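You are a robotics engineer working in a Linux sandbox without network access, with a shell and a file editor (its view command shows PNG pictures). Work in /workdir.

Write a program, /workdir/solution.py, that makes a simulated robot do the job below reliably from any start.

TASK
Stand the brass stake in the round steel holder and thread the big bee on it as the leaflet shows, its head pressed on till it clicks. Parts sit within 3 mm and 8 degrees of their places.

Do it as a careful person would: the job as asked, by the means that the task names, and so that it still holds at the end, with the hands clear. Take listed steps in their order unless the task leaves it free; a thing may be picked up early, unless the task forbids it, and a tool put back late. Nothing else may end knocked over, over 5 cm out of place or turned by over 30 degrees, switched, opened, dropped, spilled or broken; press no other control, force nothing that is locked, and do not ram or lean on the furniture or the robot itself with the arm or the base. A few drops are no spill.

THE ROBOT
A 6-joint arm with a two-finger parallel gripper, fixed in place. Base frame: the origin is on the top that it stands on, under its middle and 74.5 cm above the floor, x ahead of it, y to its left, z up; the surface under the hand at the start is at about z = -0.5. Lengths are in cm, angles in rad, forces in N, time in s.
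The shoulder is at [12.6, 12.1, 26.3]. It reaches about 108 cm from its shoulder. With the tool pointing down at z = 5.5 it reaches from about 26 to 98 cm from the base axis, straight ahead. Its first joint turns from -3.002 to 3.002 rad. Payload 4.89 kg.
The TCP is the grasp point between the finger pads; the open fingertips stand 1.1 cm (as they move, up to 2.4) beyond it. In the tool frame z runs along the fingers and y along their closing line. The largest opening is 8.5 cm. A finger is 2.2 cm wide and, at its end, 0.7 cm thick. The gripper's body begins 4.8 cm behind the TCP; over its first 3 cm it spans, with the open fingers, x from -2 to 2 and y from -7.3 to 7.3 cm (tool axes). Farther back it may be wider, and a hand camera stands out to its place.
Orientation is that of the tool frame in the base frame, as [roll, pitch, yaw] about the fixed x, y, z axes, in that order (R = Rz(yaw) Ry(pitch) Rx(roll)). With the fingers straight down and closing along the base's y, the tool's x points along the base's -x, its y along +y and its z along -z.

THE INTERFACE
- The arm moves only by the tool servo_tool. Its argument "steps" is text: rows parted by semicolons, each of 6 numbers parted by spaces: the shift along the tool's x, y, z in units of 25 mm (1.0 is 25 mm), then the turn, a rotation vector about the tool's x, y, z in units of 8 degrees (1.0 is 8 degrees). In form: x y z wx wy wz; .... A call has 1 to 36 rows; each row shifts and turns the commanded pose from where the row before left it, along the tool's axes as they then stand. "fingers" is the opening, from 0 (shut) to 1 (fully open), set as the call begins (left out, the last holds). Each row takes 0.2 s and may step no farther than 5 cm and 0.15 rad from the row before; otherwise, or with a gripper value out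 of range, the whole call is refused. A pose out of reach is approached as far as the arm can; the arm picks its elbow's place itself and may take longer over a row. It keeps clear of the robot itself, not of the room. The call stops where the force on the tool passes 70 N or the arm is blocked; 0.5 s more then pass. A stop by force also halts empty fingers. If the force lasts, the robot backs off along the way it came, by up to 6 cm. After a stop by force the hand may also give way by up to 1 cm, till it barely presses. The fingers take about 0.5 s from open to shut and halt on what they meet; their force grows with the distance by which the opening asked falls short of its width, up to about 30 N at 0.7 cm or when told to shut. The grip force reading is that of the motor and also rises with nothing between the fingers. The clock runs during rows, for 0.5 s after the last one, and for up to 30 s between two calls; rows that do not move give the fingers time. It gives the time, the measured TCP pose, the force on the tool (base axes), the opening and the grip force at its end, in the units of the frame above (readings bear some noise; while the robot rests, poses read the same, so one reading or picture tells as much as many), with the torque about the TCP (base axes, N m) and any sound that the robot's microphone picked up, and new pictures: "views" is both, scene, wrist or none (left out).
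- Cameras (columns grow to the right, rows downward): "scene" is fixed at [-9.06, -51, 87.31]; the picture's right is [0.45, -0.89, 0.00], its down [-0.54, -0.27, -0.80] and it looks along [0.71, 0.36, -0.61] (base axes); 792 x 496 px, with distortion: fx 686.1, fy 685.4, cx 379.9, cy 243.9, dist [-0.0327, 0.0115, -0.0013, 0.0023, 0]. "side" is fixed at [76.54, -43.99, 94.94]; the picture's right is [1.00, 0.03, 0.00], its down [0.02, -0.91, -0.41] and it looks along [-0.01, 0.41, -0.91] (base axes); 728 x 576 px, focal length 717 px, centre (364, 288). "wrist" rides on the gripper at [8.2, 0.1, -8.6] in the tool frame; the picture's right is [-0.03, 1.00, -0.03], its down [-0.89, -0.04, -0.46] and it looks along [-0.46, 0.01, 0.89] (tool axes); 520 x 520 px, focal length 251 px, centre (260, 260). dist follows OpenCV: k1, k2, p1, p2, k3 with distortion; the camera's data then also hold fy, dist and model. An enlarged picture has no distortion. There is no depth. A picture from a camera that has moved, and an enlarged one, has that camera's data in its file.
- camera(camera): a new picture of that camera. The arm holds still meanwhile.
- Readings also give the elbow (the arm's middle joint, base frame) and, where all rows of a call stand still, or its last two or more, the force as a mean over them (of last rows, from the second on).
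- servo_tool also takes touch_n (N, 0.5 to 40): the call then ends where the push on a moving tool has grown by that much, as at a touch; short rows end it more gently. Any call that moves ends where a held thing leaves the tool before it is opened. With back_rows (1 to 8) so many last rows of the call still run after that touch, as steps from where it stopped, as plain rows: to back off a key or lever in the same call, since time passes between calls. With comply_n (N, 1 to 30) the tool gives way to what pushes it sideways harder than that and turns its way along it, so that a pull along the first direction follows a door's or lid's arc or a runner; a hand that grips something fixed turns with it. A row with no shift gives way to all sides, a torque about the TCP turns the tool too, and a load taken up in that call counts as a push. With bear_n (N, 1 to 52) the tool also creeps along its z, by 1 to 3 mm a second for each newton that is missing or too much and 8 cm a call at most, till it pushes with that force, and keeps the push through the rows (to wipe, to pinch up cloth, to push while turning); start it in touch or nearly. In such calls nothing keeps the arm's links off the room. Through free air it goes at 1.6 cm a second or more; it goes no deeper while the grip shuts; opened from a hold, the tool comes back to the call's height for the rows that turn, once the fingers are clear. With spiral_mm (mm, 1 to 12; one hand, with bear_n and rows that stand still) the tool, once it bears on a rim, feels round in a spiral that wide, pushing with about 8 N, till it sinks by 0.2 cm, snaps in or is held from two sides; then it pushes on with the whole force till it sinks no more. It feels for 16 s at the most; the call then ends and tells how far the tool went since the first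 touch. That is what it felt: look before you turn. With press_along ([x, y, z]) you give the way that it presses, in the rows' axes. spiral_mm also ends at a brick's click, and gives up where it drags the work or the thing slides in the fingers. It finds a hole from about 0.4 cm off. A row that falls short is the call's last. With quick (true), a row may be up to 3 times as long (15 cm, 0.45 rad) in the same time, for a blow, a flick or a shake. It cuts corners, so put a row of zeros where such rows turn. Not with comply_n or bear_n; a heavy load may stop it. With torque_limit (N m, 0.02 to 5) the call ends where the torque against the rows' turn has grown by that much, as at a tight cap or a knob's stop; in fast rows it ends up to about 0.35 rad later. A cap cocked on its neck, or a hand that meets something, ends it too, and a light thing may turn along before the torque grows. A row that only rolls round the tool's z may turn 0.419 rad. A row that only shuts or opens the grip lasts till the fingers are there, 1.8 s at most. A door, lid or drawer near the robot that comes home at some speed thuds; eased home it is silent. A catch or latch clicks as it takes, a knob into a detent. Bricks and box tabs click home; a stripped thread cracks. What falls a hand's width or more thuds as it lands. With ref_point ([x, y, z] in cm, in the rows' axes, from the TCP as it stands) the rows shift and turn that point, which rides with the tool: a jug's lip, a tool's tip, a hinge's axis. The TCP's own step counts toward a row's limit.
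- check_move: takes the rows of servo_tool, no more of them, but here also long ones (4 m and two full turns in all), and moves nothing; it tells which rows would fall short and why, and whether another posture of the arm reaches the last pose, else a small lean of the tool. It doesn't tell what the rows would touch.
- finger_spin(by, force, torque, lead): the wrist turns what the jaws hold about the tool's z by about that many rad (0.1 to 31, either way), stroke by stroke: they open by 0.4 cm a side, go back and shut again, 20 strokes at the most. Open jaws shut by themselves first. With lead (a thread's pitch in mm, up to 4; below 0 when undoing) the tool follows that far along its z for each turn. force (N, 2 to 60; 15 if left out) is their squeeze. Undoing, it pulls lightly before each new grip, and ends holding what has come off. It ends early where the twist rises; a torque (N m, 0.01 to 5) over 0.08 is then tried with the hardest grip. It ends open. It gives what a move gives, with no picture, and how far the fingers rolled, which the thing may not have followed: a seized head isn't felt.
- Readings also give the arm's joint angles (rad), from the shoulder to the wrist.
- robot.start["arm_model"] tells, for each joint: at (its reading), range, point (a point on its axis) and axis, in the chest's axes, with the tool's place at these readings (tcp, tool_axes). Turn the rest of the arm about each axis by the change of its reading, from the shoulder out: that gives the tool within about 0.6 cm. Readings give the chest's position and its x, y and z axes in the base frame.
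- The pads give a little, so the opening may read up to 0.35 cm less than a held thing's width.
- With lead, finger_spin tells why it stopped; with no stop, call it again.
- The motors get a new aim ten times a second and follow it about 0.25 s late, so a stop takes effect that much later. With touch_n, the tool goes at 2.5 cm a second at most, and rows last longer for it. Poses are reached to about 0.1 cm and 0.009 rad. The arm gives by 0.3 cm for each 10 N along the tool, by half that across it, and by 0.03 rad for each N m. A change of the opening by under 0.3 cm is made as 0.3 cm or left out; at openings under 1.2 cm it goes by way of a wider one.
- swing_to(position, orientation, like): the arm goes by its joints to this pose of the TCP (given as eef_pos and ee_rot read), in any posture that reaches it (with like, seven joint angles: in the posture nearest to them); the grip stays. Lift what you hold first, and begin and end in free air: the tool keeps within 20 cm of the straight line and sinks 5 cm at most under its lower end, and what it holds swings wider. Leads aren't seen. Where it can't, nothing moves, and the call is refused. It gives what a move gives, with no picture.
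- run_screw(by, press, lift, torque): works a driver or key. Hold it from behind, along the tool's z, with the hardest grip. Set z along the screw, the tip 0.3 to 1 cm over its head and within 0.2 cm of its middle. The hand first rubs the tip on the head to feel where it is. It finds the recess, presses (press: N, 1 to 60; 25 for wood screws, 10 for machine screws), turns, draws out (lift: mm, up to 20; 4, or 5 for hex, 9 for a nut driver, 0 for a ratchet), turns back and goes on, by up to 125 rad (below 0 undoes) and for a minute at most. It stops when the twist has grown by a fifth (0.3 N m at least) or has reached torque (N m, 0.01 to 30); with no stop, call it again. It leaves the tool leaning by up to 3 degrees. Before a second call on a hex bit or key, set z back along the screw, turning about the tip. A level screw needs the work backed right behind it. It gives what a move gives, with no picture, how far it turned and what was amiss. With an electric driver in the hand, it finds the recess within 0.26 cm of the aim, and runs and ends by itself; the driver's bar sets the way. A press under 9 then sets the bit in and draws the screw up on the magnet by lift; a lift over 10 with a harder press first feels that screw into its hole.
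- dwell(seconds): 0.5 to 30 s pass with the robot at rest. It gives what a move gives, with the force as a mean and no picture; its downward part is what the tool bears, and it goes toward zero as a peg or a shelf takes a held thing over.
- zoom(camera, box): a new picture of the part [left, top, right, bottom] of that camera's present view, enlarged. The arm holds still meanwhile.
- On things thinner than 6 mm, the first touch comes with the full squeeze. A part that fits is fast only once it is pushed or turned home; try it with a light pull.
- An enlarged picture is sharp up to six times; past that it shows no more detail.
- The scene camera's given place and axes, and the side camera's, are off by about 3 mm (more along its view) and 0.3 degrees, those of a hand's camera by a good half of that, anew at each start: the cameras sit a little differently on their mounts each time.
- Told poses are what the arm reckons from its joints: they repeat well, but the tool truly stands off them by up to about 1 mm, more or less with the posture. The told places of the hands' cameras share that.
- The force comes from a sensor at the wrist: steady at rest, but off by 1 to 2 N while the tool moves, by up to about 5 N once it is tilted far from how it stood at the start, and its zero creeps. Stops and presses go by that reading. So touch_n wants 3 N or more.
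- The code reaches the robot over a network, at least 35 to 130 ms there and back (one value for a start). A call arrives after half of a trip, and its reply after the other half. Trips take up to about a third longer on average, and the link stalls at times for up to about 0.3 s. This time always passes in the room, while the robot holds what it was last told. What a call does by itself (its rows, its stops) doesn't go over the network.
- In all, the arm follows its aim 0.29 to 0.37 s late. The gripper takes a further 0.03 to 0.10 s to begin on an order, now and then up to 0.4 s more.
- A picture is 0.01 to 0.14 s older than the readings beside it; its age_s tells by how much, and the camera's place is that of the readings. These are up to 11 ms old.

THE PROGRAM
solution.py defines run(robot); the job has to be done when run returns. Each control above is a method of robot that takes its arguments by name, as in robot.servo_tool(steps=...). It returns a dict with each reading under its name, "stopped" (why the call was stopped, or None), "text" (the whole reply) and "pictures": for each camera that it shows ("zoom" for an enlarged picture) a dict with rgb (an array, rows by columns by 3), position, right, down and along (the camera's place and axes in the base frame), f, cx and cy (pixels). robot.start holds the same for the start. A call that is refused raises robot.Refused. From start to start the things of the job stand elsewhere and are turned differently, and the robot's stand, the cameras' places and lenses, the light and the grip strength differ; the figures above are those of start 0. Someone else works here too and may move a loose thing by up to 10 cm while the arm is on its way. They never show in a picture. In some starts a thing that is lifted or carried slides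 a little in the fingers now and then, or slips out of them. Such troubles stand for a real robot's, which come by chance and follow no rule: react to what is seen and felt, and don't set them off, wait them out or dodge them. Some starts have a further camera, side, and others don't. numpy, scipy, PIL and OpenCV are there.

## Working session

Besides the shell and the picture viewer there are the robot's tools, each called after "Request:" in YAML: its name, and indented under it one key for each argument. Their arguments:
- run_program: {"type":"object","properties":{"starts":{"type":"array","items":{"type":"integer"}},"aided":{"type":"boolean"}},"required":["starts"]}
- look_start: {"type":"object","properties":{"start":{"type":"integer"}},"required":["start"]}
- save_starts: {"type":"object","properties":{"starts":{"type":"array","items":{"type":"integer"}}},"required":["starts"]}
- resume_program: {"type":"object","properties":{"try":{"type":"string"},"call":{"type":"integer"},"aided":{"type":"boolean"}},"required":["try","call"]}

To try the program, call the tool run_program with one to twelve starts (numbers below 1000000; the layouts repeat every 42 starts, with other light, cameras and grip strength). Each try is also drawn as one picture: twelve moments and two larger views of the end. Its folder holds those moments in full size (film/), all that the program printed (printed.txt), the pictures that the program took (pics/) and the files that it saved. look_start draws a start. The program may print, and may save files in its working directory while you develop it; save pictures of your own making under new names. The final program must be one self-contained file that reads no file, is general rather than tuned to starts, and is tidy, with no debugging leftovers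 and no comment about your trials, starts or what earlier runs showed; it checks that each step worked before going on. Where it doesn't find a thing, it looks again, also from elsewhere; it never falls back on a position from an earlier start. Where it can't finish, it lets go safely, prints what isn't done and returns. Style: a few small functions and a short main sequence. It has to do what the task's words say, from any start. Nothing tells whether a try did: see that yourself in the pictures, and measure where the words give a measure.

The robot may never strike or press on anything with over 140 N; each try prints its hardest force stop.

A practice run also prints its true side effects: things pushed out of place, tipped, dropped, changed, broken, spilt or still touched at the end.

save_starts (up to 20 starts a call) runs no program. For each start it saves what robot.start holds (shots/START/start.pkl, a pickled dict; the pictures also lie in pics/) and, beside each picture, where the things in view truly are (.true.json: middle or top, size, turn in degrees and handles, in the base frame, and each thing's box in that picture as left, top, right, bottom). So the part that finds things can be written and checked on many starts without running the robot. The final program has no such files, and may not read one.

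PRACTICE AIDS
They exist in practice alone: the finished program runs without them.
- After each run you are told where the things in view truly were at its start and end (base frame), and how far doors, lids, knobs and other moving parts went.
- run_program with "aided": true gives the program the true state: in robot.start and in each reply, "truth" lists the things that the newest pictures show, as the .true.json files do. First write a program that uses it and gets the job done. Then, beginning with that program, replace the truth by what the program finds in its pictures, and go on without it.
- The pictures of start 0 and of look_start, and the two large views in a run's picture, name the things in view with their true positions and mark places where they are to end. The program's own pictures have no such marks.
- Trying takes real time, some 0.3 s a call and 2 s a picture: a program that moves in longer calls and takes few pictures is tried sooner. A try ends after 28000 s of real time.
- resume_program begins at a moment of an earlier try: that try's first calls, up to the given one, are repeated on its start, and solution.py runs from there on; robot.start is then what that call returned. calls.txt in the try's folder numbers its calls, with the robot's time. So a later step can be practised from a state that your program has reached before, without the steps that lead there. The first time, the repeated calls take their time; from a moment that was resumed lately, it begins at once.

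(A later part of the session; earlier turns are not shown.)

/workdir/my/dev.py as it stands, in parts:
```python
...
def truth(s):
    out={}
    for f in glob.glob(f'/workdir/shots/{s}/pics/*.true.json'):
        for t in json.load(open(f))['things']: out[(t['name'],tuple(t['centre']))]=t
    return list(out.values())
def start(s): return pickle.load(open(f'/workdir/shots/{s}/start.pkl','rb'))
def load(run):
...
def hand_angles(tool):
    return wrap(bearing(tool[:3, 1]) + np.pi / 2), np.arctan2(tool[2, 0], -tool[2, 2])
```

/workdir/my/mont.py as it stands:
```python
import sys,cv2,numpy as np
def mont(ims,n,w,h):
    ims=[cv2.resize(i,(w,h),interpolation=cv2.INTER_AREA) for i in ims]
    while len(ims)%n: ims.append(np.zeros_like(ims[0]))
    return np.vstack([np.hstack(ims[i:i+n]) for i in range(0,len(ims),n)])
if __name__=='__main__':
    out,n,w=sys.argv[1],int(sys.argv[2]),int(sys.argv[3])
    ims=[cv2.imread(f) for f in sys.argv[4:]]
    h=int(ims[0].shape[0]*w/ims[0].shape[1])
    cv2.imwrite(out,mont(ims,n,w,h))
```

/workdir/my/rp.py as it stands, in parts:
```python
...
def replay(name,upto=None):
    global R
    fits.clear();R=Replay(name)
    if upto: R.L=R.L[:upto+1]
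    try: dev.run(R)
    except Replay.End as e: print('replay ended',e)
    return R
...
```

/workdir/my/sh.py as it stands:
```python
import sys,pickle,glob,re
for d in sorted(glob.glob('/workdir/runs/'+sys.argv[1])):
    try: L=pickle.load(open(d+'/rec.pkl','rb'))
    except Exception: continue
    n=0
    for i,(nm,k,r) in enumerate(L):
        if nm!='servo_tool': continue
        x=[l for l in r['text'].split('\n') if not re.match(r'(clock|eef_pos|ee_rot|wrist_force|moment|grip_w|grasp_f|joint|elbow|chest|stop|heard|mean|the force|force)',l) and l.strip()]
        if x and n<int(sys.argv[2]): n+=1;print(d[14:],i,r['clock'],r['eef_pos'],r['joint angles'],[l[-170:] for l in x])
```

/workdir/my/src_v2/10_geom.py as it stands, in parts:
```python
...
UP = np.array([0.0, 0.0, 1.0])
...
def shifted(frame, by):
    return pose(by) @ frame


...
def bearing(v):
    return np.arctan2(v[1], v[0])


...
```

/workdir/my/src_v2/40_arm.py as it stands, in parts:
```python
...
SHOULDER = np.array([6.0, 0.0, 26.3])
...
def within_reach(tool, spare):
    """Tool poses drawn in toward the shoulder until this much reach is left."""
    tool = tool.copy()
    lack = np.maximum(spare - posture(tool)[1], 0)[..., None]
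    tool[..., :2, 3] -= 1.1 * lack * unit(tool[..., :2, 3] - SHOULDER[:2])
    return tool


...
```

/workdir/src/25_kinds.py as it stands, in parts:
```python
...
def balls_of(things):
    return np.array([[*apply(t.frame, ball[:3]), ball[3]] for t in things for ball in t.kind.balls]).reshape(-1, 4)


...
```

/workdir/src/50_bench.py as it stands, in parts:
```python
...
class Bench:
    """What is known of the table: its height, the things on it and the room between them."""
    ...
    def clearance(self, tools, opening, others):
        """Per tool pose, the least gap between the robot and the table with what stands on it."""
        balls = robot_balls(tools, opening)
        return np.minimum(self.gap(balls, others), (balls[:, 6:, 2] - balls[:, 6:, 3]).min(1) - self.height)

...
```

View /workdir/start0/pics/000_scene.png

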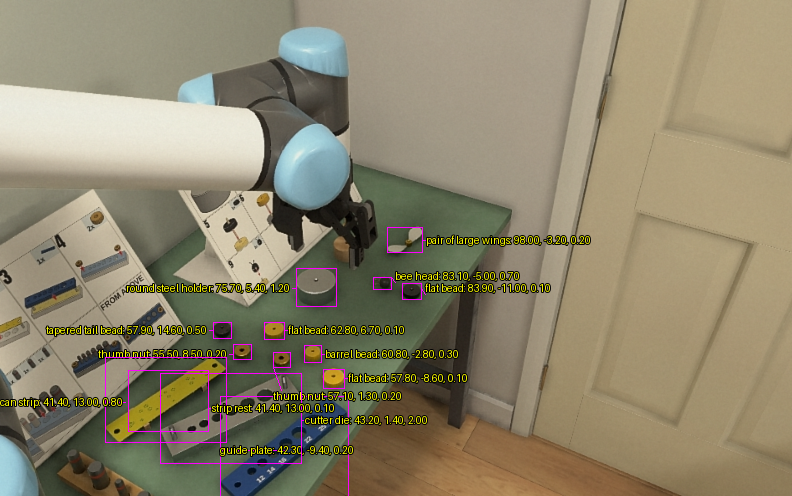

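```bash
cd /workdir/my; python sh.py '023*' 2 | cut -c1-420; cat dev.py | head -80; python - <<'E'
import pickle,glob,numpy as np
for s in range(42):
    d=pickle.load(open(f'/workdir/shots/{s}/start.pkl','rb'))
    print(s,d['eef_pos'],np.round(d['joint angles'],2).tolist())
print(d.keys())
E
```

```text
023_start31 51 82.2 [-2.33, -73.49, 30.98] [-1.991, 0.632, 0.0, 1.093, 1.58, 1.189, 1.082] ["out of reach, approached as far as the arm can: row 4 (row 4: the arm would meet the robot's body; short by 0.1 cm and 0.087 rad)"]
023_start31 54 85.3 [-2.33, -73.49, 30.98] [-1.993, 0.635, 0.0, 1.086, 1.567, 1.183, 1.059] ["out of reach, approached as far as the arm can: row 1 (row 1: the arm would meet the robot's body; short by 0.1 cm and 0.122 rad)"]
023_start34 3 1.7 [-27.76, -72.37, 43.48] [-2.176, 0.843, 0.0, 0.386, 1.23, 1.571, -2.176] ["out of reach, approached as far as the arm can: row 4 (row 4: the arm would meet the robot's body; short by 0.9 cm and 0.0 rad)"]
023_start34 4 2.6 [-27.76, -72.37, 43.47] [-2.176, 0.843, 0.0, 0.386, 1.23, 1.571, -2.176] ["out of reach, approached as far as the arm can: row 1 (row 1: the arm would meet the robot's body; short by 3.9 cm and 0.105 rad)"]
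import glob,pickle,json,os,sys,time
for f in sorted(glob.glob('/workdir/src/*.py')): exec(compile(open(f).read(),f,'exec'))
np.set_printoptions(precision=3,suppress=True,linewidth=200)
from mont import mont
def draw(pic,shape,frame,im=None,col=(0,0,255),k=1):
    if im is None: im=cv2.resize(pic['rgb'][...,::-1].copy(),None,fx=k,fy=k,interpolation=cv2.INTER_CUBIC)
    for p in seen_outline(pic,shape,frame)[1]: cv2.circle(im,tuple(np.round(((p+.5)*k-.5)*16).astype(int)),16,col,-1,cv2.LINE_AA,4)
    return im
def tool_of(d):
    T=np.eye(4);T[:3,:3]=Rotation.from_euler('xyz',d['ee_rot']).as_matrix();T[:3,3]=d['eef_pos'];return T
def oldlog(r):
    L=pickle.load(open(glob.glob(f'/workdir/runs/{r:03d}_*/log.pkl')[0],'rb'))
    for e in L:
        T=np.eye(4);T[:3,:3]=e['R'];T[:3,3]=e['pos'];e['T']=T
    return L
def truth(s):
    out={}
    for f in glob.glob(f'/workdir/shots/{s}/pics/*.true.json'):
        for t in json.load(open(f))['things']: out[(t['name'],tuple(t['centre']))]=t
    return list(out.values())
def start(s): return pickle.load(open(f'/workdir/shots/{s}/start.pkl','rb'))
def load(run):
    d=glob.glob(f'/workdir/runs/{run}')[0]; L=pickle.load(open(d+'/rec.pkl','rb'))
    for name,kw,r in L:
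        for c,p in r['pictures'].items(): p['dir']=d
    Z=sorted(glob.glob(d+'/pics/*_zoom.png'),key=lambda f:int(os.path.basename(f).split('_')[0])); zs=[r['pictures']['zoom'] for n,k,r in L if n=='zoom']
    for p,f in zip(zs,Z[len(Z)-len(zs):]): p['rgb']=cv2.imread(f)[...,::-1].copy(); p['file']=f
    for c,p in L[0][2]['pictures'].items(): p['rgb']=cv2.imread(sorted(glob.glob(d+f'/pics/*_{c}.png'))[0])[...,::-1].copy()
    for n,k,r in L:
        if n=='camera':
            for c,p in r['pictures'].items(): p['rgb']=cv2.imread(sorted(glob.glob(d+f'/pics/*_{c}.png'))[0])[...,::-1].copy()
    return L
class Replay:
    class Refused(Exception): pass
    class End(BaseException): pass
    def __init__(s,run): s.L=load(run); s.i=0; s.start=s.L[0][2]; s.truth=s.start.get('truth')
    def __getattr__(s,name):
        def f(**kw):
            s.i+=1
            if s.i>=len(s.L) or s.L[s.i][0]!=name: raise s.End(f'{s.i} {name}')
            if s.L[s.i][2]['pictures']: s.truth=s.L[s.i][2].get('truth')
            return s.L[s.i][2]
        return f
def hand_angles(tool):
    return wrap(bearing(tool[:3, 1]) + np.pi / 2), np.arctan2(tool[2, 0], -tool[2, 2])


0 [54.0, -10.93, 30.72] [-0.5, 0.02, 0.0, 1.92, 1.93, 1.57, -0.5]
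1 [54.53, 24.31, 33.79] [0.22, 0.12, 0.0, 1.73, 1.84, 1.57, 0.22]
2 [0.27, -61.9, 31.59] [-1.88, 0.31, 0.0, 1.54, 1.86, 1.57, -1.88]
3 [55.06, 16.11, 25.3] [0.05, 0.13, 0.0, 1.94, 2.08, 1.57, 0.05]
4 [56.36, 2.19, 24.34] [-0.22, 0.12, 0.0, 1.99, 2.1, 1.57, -0.22]
5 [54.11, 32.37, 33.63] [0.36, 0.2, 0.0, 1.63, 1.83, 1.57, 0.36]
6 [47.48, 14.15, 29.77] [0.02, -0.11, 0.0, 2.06, 1.95, 1.57, 0.02]
7 [57.88, 11.33, 31.43] [-0.04, 0.1, 0.0, 1.8, 1.91, 1.57, -0.04]
8 [28.67, 37.8, 28.99] [0.72, -0.1, 0.0, 2.07, 1.98, 1.57, 0.72]
9 [59.71, 11.23, 28.42] [-0.04, 0.17, 0.0, 1.81, 1.98, 1.57, -0.04]
10 [57.63, 25.22, 34.47] [0.22, 0.18, 0.0, 1.63, 1.81, 1.57, 0.22]
11 [30.8, -37.73, 33.33] [-1.29, -0.1, 0.0, 1.96, 1.86, 1.57, -1.29]
12 [40.19, 20.8, 31.66] [0.2, -0.23, 0.0, 2.11, 1.88, 1.57, 0.21]
13 [45.15, 1.34, 27.48] [-0.31, -0.21, 0.0, 2.21, 2.0, 1.57, -0.32]
14 [48.19, -10.43, 33.46] [-0.56, -0.15, 0.0, 2.0, 1.84, 1.57, -0.56]
15 [40.8, 18.45, 31.39] [0.14, -0.24, 0.0, 2.13, 1.88, 1.57, 0.14]
16 [23.99, 46.29, 30.32] [0.93, 0.03, 0.0, 1.91, 1.94, 1.57, 0.93]
17 [61.79, 1.6, 30.37] [-0.21, 0.18, 0.0, 1.75, 1.92, 1.57, -0.21]
18 [47.79, 20.81, 27.43] [0.17, -0.01, 0.0, 2.04, 2.02, 1.57, 0.17]
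19 [51.1, -5.03, 27.03] [-0.41, -0.04, 0.0, 2.08, 2.04, 1.57, -0.41]
20 [58.34, -22.18, 32.99] [-0.64, 0.18, 0.0, 1.67, 1.85, 1.57, -0.64]
21 [-4.33, -55.86, 30.29] [-1.99, 0.2, 0.0, 1.72, 1.92, 1.57, -1.99]
22 [31.66, 48.45, 26.99] [0.84, 0.18, 0.0, 1.83, 2.02, 1.57, 0.84]
23 [46.23, 15.52, 26.51] [0.05, -0.09, 0.0, 2.14, 2.05, 1.57, 0.05]
24 [33.1, 33.98, 24.14] [0.58, -0.05, 0.0, 2.17, 2.12, 1.57, 0.58]
25 [4.55, -45.86, 30.06] [-1.9, -0.06, 0.0, 2.01, 1.95, 1.57, -1.9]
26 [54.69, 0.41, 26.81] [-0.27, 0.04, 0.0, 2.0, 2.04, 1.57, -0.27]
27 [25.51, -45.53, 31.0] [-1.44, 0.02, 0.0, 1.9, 1.93, 1.57, -1.44]
28 [52.65, 0.94, 28.1] [-0.27, -0.02, 0.0, 2.02, 2.0, 1.57, -0.27]
29 [41.77, -22.49, 25.34] [-0.88, -0.1, 0.0, 2.18, 2.08, 1.57, -0.88]
30 [62.47, 3.65, 30.28] [-0.18, 0.19, 0.0, 1.73, 1.92, 1.57, -0.18]
31 [-4.44, -58.75, 34.79] [-1.97, 0.24, 0.0, 1.56, 1.79, 1.57, -1.97]
32 [16.38, 43.62, 32.71] [1.03, -0.11, 0.0, 1.98, 1.87, 1.57, 1.03]
33 [63.32, -5.62, 33.65] [-0.33, 0.19, 0.0, 1.64, 1.83, 1.57, -0.33]
34 [-27.75, -72.45, 43.51] [-2.17, 0.85, 0.0, 0.38, 1.23, 1.57, -2.17]
35 [-4.78, -55.86, 35.73] [-2.0, 0.16, 0.0, 1.62, 1.78, 1.57, -2.0]
36 [3.46, -44.84, 27.27] [-1.93, -0.06, 0.0, 2.08, 2.03, 1.57, -1.93]
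37 [39.12, 26.02, 29.53] [0.34, -0.15, 0.0, 2.1, 1.95, 1.57, 0.34]
38 [-25.62, 42.75, 32.58] [1.95, 0.1, 0.0, 1.78, 1.88, 1.57, 1.95]
39 [43.82, -9.34, 28.15] [-0.59, -0.22, 0.0, 2.2, 1.97, 1.57, -0.59]
40 [42.14, -34.12, 28.46] [-1.03, 0.05, 0.0, 1.94, 2.0, 1.57, -1.03]
41 [42.8, -23.2, 34.59] [-0.88, -0.16, 0.0, 1.97, 1.82, 1.57, -0.88]
dict_keys(['stopped', 'text', 'clock', 'eef_pos', 'ee_rot', 'wrist_force', 'moment', 'grip_width', 'grasp_force', 'joint angles', 'elbow', 'chest position', 'chest axes', 'pictures', 'arm_model'])
```

```bash
cd /workdir/my; python - <<'E'
from dev import *
def j1(p):
    out=(np.array(p)-SHOULDER)*[1,1,0]; return bearing(out)-np.arcsin(13.4/norm(out))
for s in [2,21,25,31,34,35,36,38,44,50001,11,27]:
    t=truth(s)
    print(s,start(s)['joint angles'][0],[(x['name'][:9],round(float(j1(x['centre'])),2),int(norm((np.array(x['centre'])-SHOULDER)[:2]))) for x in t if any(k in x['name'] for k in('bead','wings','head','holder','stake'))])
E
cat ik.py; tail -n 12 ../runs/023_start31/printed.txt ../runs/023_start34/printed.txt; cat ../runs/024_start31/printed.txt | cut -c1-1500; cat ../runs/025_start38/printed.txt | cut -c1-1500
```

```text
2 -1.881 [('round ste', -1.87, 72), ('brass sta', -1.7, 85), ('tapered t', -1.81, 91), ('flat bead', -1.53, 90), ('flat bead', -1.62, 73), ('flat bead', -1.52, 67), ('pair of l', -1.66, 78), ('barrel be', -1.76, 89), ('bee head', -1.7, 70), ('wooden st', -1.7, 85)]
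21 -1.991 [('round ste', -1.47, 94), ('brass sta', -1.54, 70), ('tapered t', -1.41, 66), ('flat bead', -1.56, 62), ('flat bead', -1.36, 71), ('flat bead', -1.63, 52), ('pair of l', -1.72, 58), ('barrel be', -1.45, 52), ('bee head', -1.39, 80), ('wooden st', -1.54, 70)]
25 -1.899 [('round ste', -1.75, 88), ('brass sta', -1.57, 92), ('tapered t', -1.42, 68), ('flat bead', -1.64, 89), ('flat bead', -1.61, 76), ('flat bead', -1.68, 97), ('pair of l', -1.76, 80), ('barrel be', -1.67, 70), ('bee head', -1.64, 81)]
31 -1.974 [('round ste', -1.58, 66), ('brass sta', -1.77, 68), ('tapered t', -1.49, 73), ('flat bead', -1.96, 51), ('flat bead', -1.61, 54), ('flat bead', -1.84, 60), ('pair of l', -1.58, 85), ('barrel be', -1.52, 61), ('bee head', -1.65, 72), ('wooden st', -1.77, 68)]
34 -2.175 [('round ste', -1.64, 90), ('brass sta', -1.53, 77), ('tapered t', -1.65, 71), ('flat bead', -1.36, 55), ('flat bead', -1.39, 80), ('flat bead', -1.5, 64), ('pair of l', -1.76, 63), ('barrel be', -1.45, 72), ('bee head', -1.61, 78)]
35 -2.0 [('round ste', -1.58, 70), ('brass sta', -1.56, 81), ('tapered t', -1.47, 90), ('flat bead', -1.7, 77), ('flat bead', -1.73, 63), ('flat bead', -1.65, 91), ('pair of l', -1.53, 100), ('barrel be', -1.88, 60), ('bee head', -1.77, 72)]
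36 -1.93 [('round ste', -1.55, 79), ('brass sta', -1.48, 89), ('tapered t', -1.71, 71), ('flat bead', -1.51, 94), ('flat bead', -1.73, 79), ('flat bead', -1.43, 76), ('pair of l', -1.57, 96), ('barrel be', -1.59, 69), ('bee head', -1.66, 88)]
38 1.953 [('round ste', 1.48, 76), ('brass sta', 1.51, 95), ('tapered t', 1.21, 75), ('flat bead', 1.3, 70), ('flat bead', 1.39, 92), ('flat bead', 1.53, 67), ('pair of l', 1.39, 83), ('barrel be', 1.51, 83), ('bee head', 1.25, 83)]
44 -1.403 [('round ste', -1.87, 72), ('brass sta', -1.7, 85), ('tapered t', -1.81, 91), ('flat bead', -1.53, 90), ('flat bead', -1.62, 73), ('flat bead', -1.52, 67), ('pair of l', -1.66, 78), ('barrel be', -1.76, 89), ('bee head', -1.7, 70)]
50001 -2.096 [('round ste', -1.52, 99), ('brass sta', -1.59, 75), ('tapered t', -1.48, 70), ('flat bead', -1.62, 67), ('flat bead', -1.43, 76), ('flat bead', -1.69, 57), ('pair of l', -1.77, 64), ('barrel be', -1.53, 56), ('bee head', -1.45, 84), ('wooden st', -1.59, 76)]
11 -1.29 [('round ste', -1.49, 72), ('brass sta', -1.45, 80), ('tapered t', -1.41, 65), ('flat bead', -1.61, 69), ('flat bead', -1.65, 76), ('flat bead', -1.5, 59), ('pair of l', -1.73, 68), ('barrel be', -1.35, 87), ('bee head', -1.45, 92)]
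27 -1.44 [('round ste', -1.47, 94), ('brass sta', -1.6, 71), ('tapered t', -1.46, 51), ('flat bead', -1.63, 63), ('flat bead', -1.39, 68), ('flat bead', -1.78, 70), ('pair of l', -1.61, 56), ('barrel be', -1.28, 53), ('bee head', -1.42, 81)]
from dev import *
def ik(tool):
    x, z = tool[:3, 0], tool[:3, 2]
    wrist = tool[:3, 3] - 24.2 * z
    out = (wrist - SHOULDER) * [1, 1, 0]
    sine = 13.4 / norm(out)
    left = unit(out) * sine + np.cross(UP, unit(out)) * np.sqrt(abs(1 - sine ** 2))
    P,spare,roll=posture(tool)
    fore=P[1];d=unit(P[2]-P[1]);elbow=fore+39.2*d
    fw=np.cross(left,UP);e=elbow-SHOULDER
    return bearing(fw),np.arctan2(e@fw,e[2]),elbow
==> ../runs/023_start31/printed.txt <==
Setback: the fingers missed the head.
Setback: the fingers missed the yellow flat bead.
Setback: the fingers missed the yellow flat bead.
Setback: the fingers missed the yellow flat bead.
Setback: the fingers missed the yellow flat bead.
Setback: the fingers missed the yellow flat bead.
Setback: the fingers missed the yellow flat bead.
Setback: the fingers missed the yellow flat bead.
Setback: the fingers missed the yellow flat bead.
Not done: the yellow flat bead could not be put in its place. Not in place: yellow flat bead, wings, barrel bead, head.

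==> ../runs/023_start34/printed.txt <==
Setback: the fingers missed the head.
Setback: the fingers missed the head.
Setback: the fingers missed the head.
Setback: the fingers missed the head.
Setback: the fingers missed the head.
Setback: the fingers missed the head.
Setback: the fingers missed the head.
Not done: the stake could not be put in its place. Not in place: stake, tail bead, yellow flat bead, black flat bead, yellow flat bead, wings, barrel bead, head.
{'stopped': None, 'text': "would fall short: row 11, 12, 13, 14, 15, 16, 17, 18, 19, 20, 21, 22, 23, 24, 25, 26, 27, 28, 29, 30 (row 11: the arm would meet the robot's body; short by 1.1 cm and 0.0 rad; no clear posture reaches the last pose from here; it does with the tool turned by [-0.192, 0.192, 0.0] rad about the base axes)", 'would fall short': "row 11, 12, 13, 14, 15, 16, 17, 18, 19, 20, 21, 22, 23, 24, 25, 26, 27, 28, 29, 30 (row 11: the arm would meet the robot's body; short by 1.1 cm and 0.0 rad; no clear posture reaches the last pose from here; it does with the tool turned by [-0.192, 0.192, 0.0] rad about the base axes)", 'truth': [{'name': 'round steel holder', 'centre': [18.5, -64.9, 0.8], 'size': [7.6, 7.6, 3.4], 'yaw': -70.0, 'tilt': 0, 'foot_top_z': [-0.9, 2.5]}, {'name': 'brass stake', 'centre': [6.2, -68.2, 7.7], 'size': [1.2, 1.2, 16.0], 'yaw': -76.0, 'tilt': 2, 'foot_top_z': [-0.3, 15.8]}, {'name': 'tapered tail bead', 'centre': [24.9, -70.9, 0.1], 'size': [3.2, 3.2, 2.0], 'yaw': -70.0, 'tilt': 0, 'foot_top_z': [-0.9, 1.1]}, {'name': 'flat bead', 'centre': [-0.4, -51.0, -0.3], 'size': [3.6, 3.6, 1.1], 'yaw': 88.0, 'tilt': 0, 'foot_top_z': [-0.9, 0.2]}, {'name': 'flat bead', 'centre': [17.4, -52.9, -0.3], 'size': [3.6, 3.6, 1.1], 'yaw': -80.0, 'tilt': 0, 'foot_top_z': [-0.9, 0.2]}, {'name': 'flat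 bead', 'centre': [3.2, -60.0, -0.3], 'size': [3.6, 3.6, 1.1], 'yaw': 24.0, 'tilt': 0, 'foot_top_z': [-0.9, 0.2]}, {'name': 'pair of large wings', 'centre': [18.3,
{'at': [-1.97327, 0.2351, 0.0, 1.55701, 1.79176, 1.57062, -1.97257], 'range': [[-2.96706, 2.96706], [-1.65806, 1.95477], [0.0, 0.0], [0.03491, 2.86234], [-1.15192, 4.76475], [-2.96706, 2.96706], [-3.05433, 3.05433]], 'point': [[6.0, 0.0, 0.0], [18.7, -5.41, 0.0], [18.7, -5.41, 0.0], [2.77, -9.38, 41.33], [-12.21, -44.57, 32.73], [-0.53, -49.54, 32.73], [-4.44, -58.74, 22.72]], 'axis': [[0.0, 0.0, 1.0], [0.9201, -0.3917, 0.0], [0.0, 0.0, 0.0], [0.9201, -0.3917, 0.0], [-0.9201, 0.3917, 0.0], [0.3917, 0.9201, 0.0004], [0.0004, 0.0003, -1.0]], 'slides': [False, False, False, False, False, False, False], 'tcp': [-4.44, -58.74, 8.52], 'tool_axes': [[-1.0, 0.0006, -0.0004], [0.0006, 1.0, 0.0003], [0.0004, 0.0003, -1.0]]}
[(45, 5, 'row 21,'), (45, 18, 'row 20,'), (45, 31, 'row 11,'), (45, 44, 'row 7, '), (55, 5, 'row 20,'), (55, 18, 'row 20,'), (55, 31, 'row 19,'), (55, 44, 'row 19,'), (65, 5, 'row 19,'), (65, 18, 'row 19,'), (65, 31, 'row 19,'), (65, 44, 'row 19,'), (75, 5, 'row 18,'), (75, 18, 'row 18,'), (75, 31, 'row 18,'), (75, 44, 'row 18,'), (85, 5, 'row 17,'), (85, 18, 'row 17,'), (85, 31, 'row 17,'), (85, 44, 'row 1, ')]
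```

```bash
cd /workdir/my; cp -r ../src src_v3; python sh.py '0[12]*' 1 | cut -c1-250; cat multi.py p1.py calls.py why.py; cat ../runs/023_start32/printed.txt
```

```text
015_start4 92 117.1 [82.97, 13.63, 20.4] [0.007, 1.271, 0.0, 0.105, 0.908, 1.585, 0.007] ['out of reach, approached as far as the arm can: row 2 (row 2: joint 3 at its end (1 is at the shoulder); short by 1.1 cm and 0.035 rad)']
020_start5 83 143.9 [74.52, -11.28, 5.38] [-0.449, 1.559, 0.0, 0.035, 0.559, 1.314, 0.15] ['out of reach, approached as far as the arm can: row 1 (row 1: joint 3 at its end (1 is at the shoulder); short by 1.8 cm and 0.035 rad)']
020_start50001 3 1.3 [-21.65, -74.5, 23.98] [-2.094, 0.784, 0.0, 1.0, 1.785, 1.573, -2.094] ["out of reach, approached as far as the arm can: row 2 (row 2: the arm would meet the robot's body; short by 1.9 cm and 0.0 rad)"]
021_start20 45 76.3 [79.01, -10.52, 30.96] [-0.017, 0.738, 0.0, 1.314, 2.032, 2.786, -1.546] ["out of reach, approached as far as the arm can: row 13 (row 13: the arm would meet the robot's body; short by 0.6 cm and 0.122 rad)"]
023_start31 51 82.2 [-2.33, -73.49, 30.98] [-1.991, 0.632, 0.0, 1.093, 1.58, 1.189, 1.082] ["out of reach, approached as far as the arm can: row 4 (row 4: the arm would meet the robot's body; short by 0.1 cm and 0.087 rad)"]
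023_start34 3 1.7 [-27.76, -72.37, 43.48] [-2.176, 0.843, 0.0, 0.386, 1.23, 1.571, -2.176] ["out of reach, approached as far as the arm can: row 4 (row 4: the arm would meet the robot's body; short by 0.9 cm and 0.0 rad)"]
"""multi.py RUN:lo:hi ... -> fits overlay"""
import rp
from rp import *
ims=[]
for a in sys.argv[1:]:
    r,lo,hi,*w=a.split(':');lo=int(lo);hi=int(hi);replay(r,hi)
    for f in fits:
        if lo<=f['i']<=hi and (f['who'] in w if w else f['who'] not in('recognise','calibrate','stake_standing_in')):
            for p in f['pics']:
                im=draw(p,f['shape'],f['F']);cv2.putText(im,'%s %d %s %.2f'%(r[9:],f['i'],f['who'],f['q']),(5,30),0,1,(255,0,0),2);ims.append(im)
n=8 if len(ims)>18 else 6 if len(ims)>15 else 5 if len(ims)>4 else len(ims);w=min(1900//n,450)
cv2.imwrite('a.png',mont(ims,n,w,w))
"""p1.py RUN:call ... -> pictures"""
from dev import *
ims=[]
for a in sys.argv[1:]:
    r,*cs=a.split(':');L=load(r)
    for c in cs:
        c=int(c)
        while L[c][0]!='zoom': c+=1
        im=L[c][2]['pictures']['zoom']['rgb'][...,::-1].copy();cv2.putText(im,'%s %d'%(r[9:],c),(5,30),0,1,(255,0,0),2);ims.append(im)
n=min(len(ims),5);cv2.imwrite('b.png',mont(ims,n,380,380))
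import sys,pickle,glob,numpy as np
L=pickle.load(open(glob.glob(f'/workdir/runs/{sys.argv[1]}')[0]+'/rec.pkl','rb'))
for i in range(int(sys.argv[2]),min(len(L),int(sys.argv[3])+1)):
    n,k,r=L[i]
    if 'eef_pos' in r: print(i,r['clock'],k.get('steps','').count(';')+1,{a:round(b,2) for a,b in k.items() if a!='steps'} or '',r['eef_pos'],r['wrist_force'],r['grip_width'],r.get('heard',''),(r['stopped'] or '')[:90])
    else: print(i,n,[(t['name'][-9:],t['centre'],t['yaw'],t['tilt']) for t in r.get('truth') or [] if len(sys.argv)>4 and any(a in t['name'] for a in sys.argv[4:])] or '')
"""why.py RUN n : why the n-th plan that fails does"""
import rp,dev
from rp import *
_p=dev.plan;ims=[]
def p2(b,th,early):
    r=_p(b,th,early)
    if r[0] is None:
        cnt[0]+=1
        print('call',rp.R.i,th.kind.name,th.frame[:3,3],th.frame[:3,2],'free',len(b.free_places(th)))
        ways=list(itertools.product(TURNS,LEANS));P=np.array([grasp_pose(th,*w) for w in ways]);_,sp,ro=posture(P);now=balls_of(b.things+b.bee())
        c=[b.clearance(P,o,now) for o in (7.4,3.9)];up=np.min([b.clearance(t,7.4,now) for t in way_up(P)],0)
        for i in [i for i in np.argsort(-c[1]) if sp[i]>.1 and abs(ro[i])<3.04][:7]: print('  ',np.degrees(ways[i]),'sp %.1f ro %.2f gap %.1f %.1f up %.1f'%(sp[i],ro[i],c[0][i],c[1][i],up[i]))
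        ims.append(showmap(b))
        if cnt[0]>=2: raise Replay.End()
    return r
dev.plan=p2
for r in sys.argv[1:]: cnt=[0];replay(r)
cv2.imwrite('a.png',mont(ims,len(ims),420,420))
Setback: the head is no longer where it was seen.
Setback: the yellow flat bead is not seen in its place.
Setback: the yellow flat bead is not seen in its place.
```

```bash
cd /workdir/my; cat > st.py <<'E'
"""st.py RUN : stereo view clearances"""
import rp,dev
from rp import *
_s=dev.Bench.stereo
def s2(b,start,back,aside,points):
    o=[]
    for side in (aside,-aside):
        away = np.maximum(start[:3, :3] @ (-back, side, -1.5), (-99, -99, 1))
        views = within_reach(np.array([shifted(start, share * away) for share in (1,.75,.5,.25)]+[shifted(start,away+3*UP)]), 0.4)
        o.append(b.clearance(views, b.arm.width, balls_of(b.things)).round(1))
    if min(o[0][0],o[1][0])<0.5 or back>2: print(sys.argv[1],rp.R.i,back,b.arm.held and b.arm.held.kind.name,np.degrees(hand_angles(start)).round(),*o)
    return _s(b,start,back,aside,points)
dev.Bench.stereo=s2
replay(sys.argv[1])
E
nproc; for r in 023_start32 023_start28 023_start29 023_start30 023_start33 023_start15; do python st.py $r > /tmp/st_$r.txt 2>&1 & done; wait; cat /tmp/st_023*.txt
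```

```text
2
Setback: the fingers missed the wings.
Setback: the wings slipped out of the fingers.
Not done: the wings is not to be found. Not in place: wings, barrel bead, head.
Setback: the black flat bead slipped out of the fingers.
Setback: the barrel bead slipped out of the fingers.
Setback: the head slipped out of the fingers.
Setback: the fingers missed the yellow flat bead.
Setback: the yellow flat bead is no longer where it was seen.
Setback: the barrel bead slipped out of the fingers.
Setback: the head is no longer where it was seen.
023_start32 182 5 black flat bead [-130.   29.] [13.9 13.6 13.4 13.1 16.9] [15.1 14.1 13.4 13.  17.9]
Setback: the yellow flat bead is not seen in its place.
023_start32 232 5 black flat bead [-130.   29.] [13.7 13.4 13.2 12.9 16.7] [14.9 13.9 13.2 12.8 17.7]
Setback: the yellow flat bead is not seen in its place.
023_start32 284 5 black flat bead [-130.   28.] [13.7 13.4 13.2 12.9 16.7] [14.9 13.9 13.2 12.8 17.7]
Setback: the yellow flat bead slipped out of the fingers.
```

```bash
cd /workdir/my; python calls.py 023_start32 176 187; python multi.py 023_start32:178:187:sight_stake:sight_part >/dev/null; python calls.py 021_start20 42 48; python calls.py 020_start5 80 85
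```

```text
176 262.0 2 {'fingers': 0.0} [-1.8, 96.83, 2.62] [-1.3, -0.1, 1.3] 3.56  
177 263.7 5  [-1.82, 96.86, 6.08] [-0.9, -0.8, 0.2] 3.56  
178 268.7 21  [-1.46, 78.35, 20.78] [-2.9, -0.2, 0.0] 3.56  
179 269.7 2  [-3.54, 78.66, 21.76] [-2.3, -0.1, -0.9] 3.56  
180 zoom 
181 271.3 4  [4.38, 76.84, 21.79] [-3.8, -0.4, -0.2] 3.56  
182 zoom 
183 272.8 3  [-3.29, 78.37, 21.78] [-2.6, -0.5, -0.5] 3.56  
184 zoom 
185 274.3 4  [8.0, 77.16, 21.78] [-2.9, 0.3, -0.5] 3.56  
186 zoom 
187 279.6 22  [-1.83, 96.79, 4.46] [-0.4, -0.3, 1.8] 3.56  
42 68.9 2 {'fingers': 0.0} [84.12, -3.65, 2.43] [0.2, 0.1, 0.6] 2.48  
43 70.6 5  [84.08, -3.65, 5.93] [0.5, -0.1, -0.1] 2.48  
44 73.0 8  [83.93, -3.6, 31.0] [0.0, 0.2, 0.1] 2.48  
45 76.3 36  [79.01, -10.52, 30.96] [-0.5, -0.5, 1.4] 2.48  
46 78.0 5  [79.98, -1.87, 39.23] [-0.8, -1.2, 0.6] 2.48  
47 zoom 
48 79.8 20  [79.64, -4.19, 35.04] [-1.0, -0.6, 2.0] 2.48  
80 136.3 8  [75.71, -10.27, 31.01] [-0.7, 1.0, 0.5] 2.37  
81 142.7 28  [74.22, -11.27, 5.55] [-1.0, -0.2, 0.2] 2.37  
82 zoom 
83 143.9 2  [74.52, -11.28, 5.38] [-0.7, 0.3, 0.4] 2.37  
84 144.9 3 {'touch_n': 4} [74.54, -11.29, 4.93] [-0.8, 0.1, 0.6] 2.37  
85 146.2 2 {'fingers': 0.46} [74.54, -11.3, 4.93] [-0.7, 0.2, 0.6] 3.84  
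```

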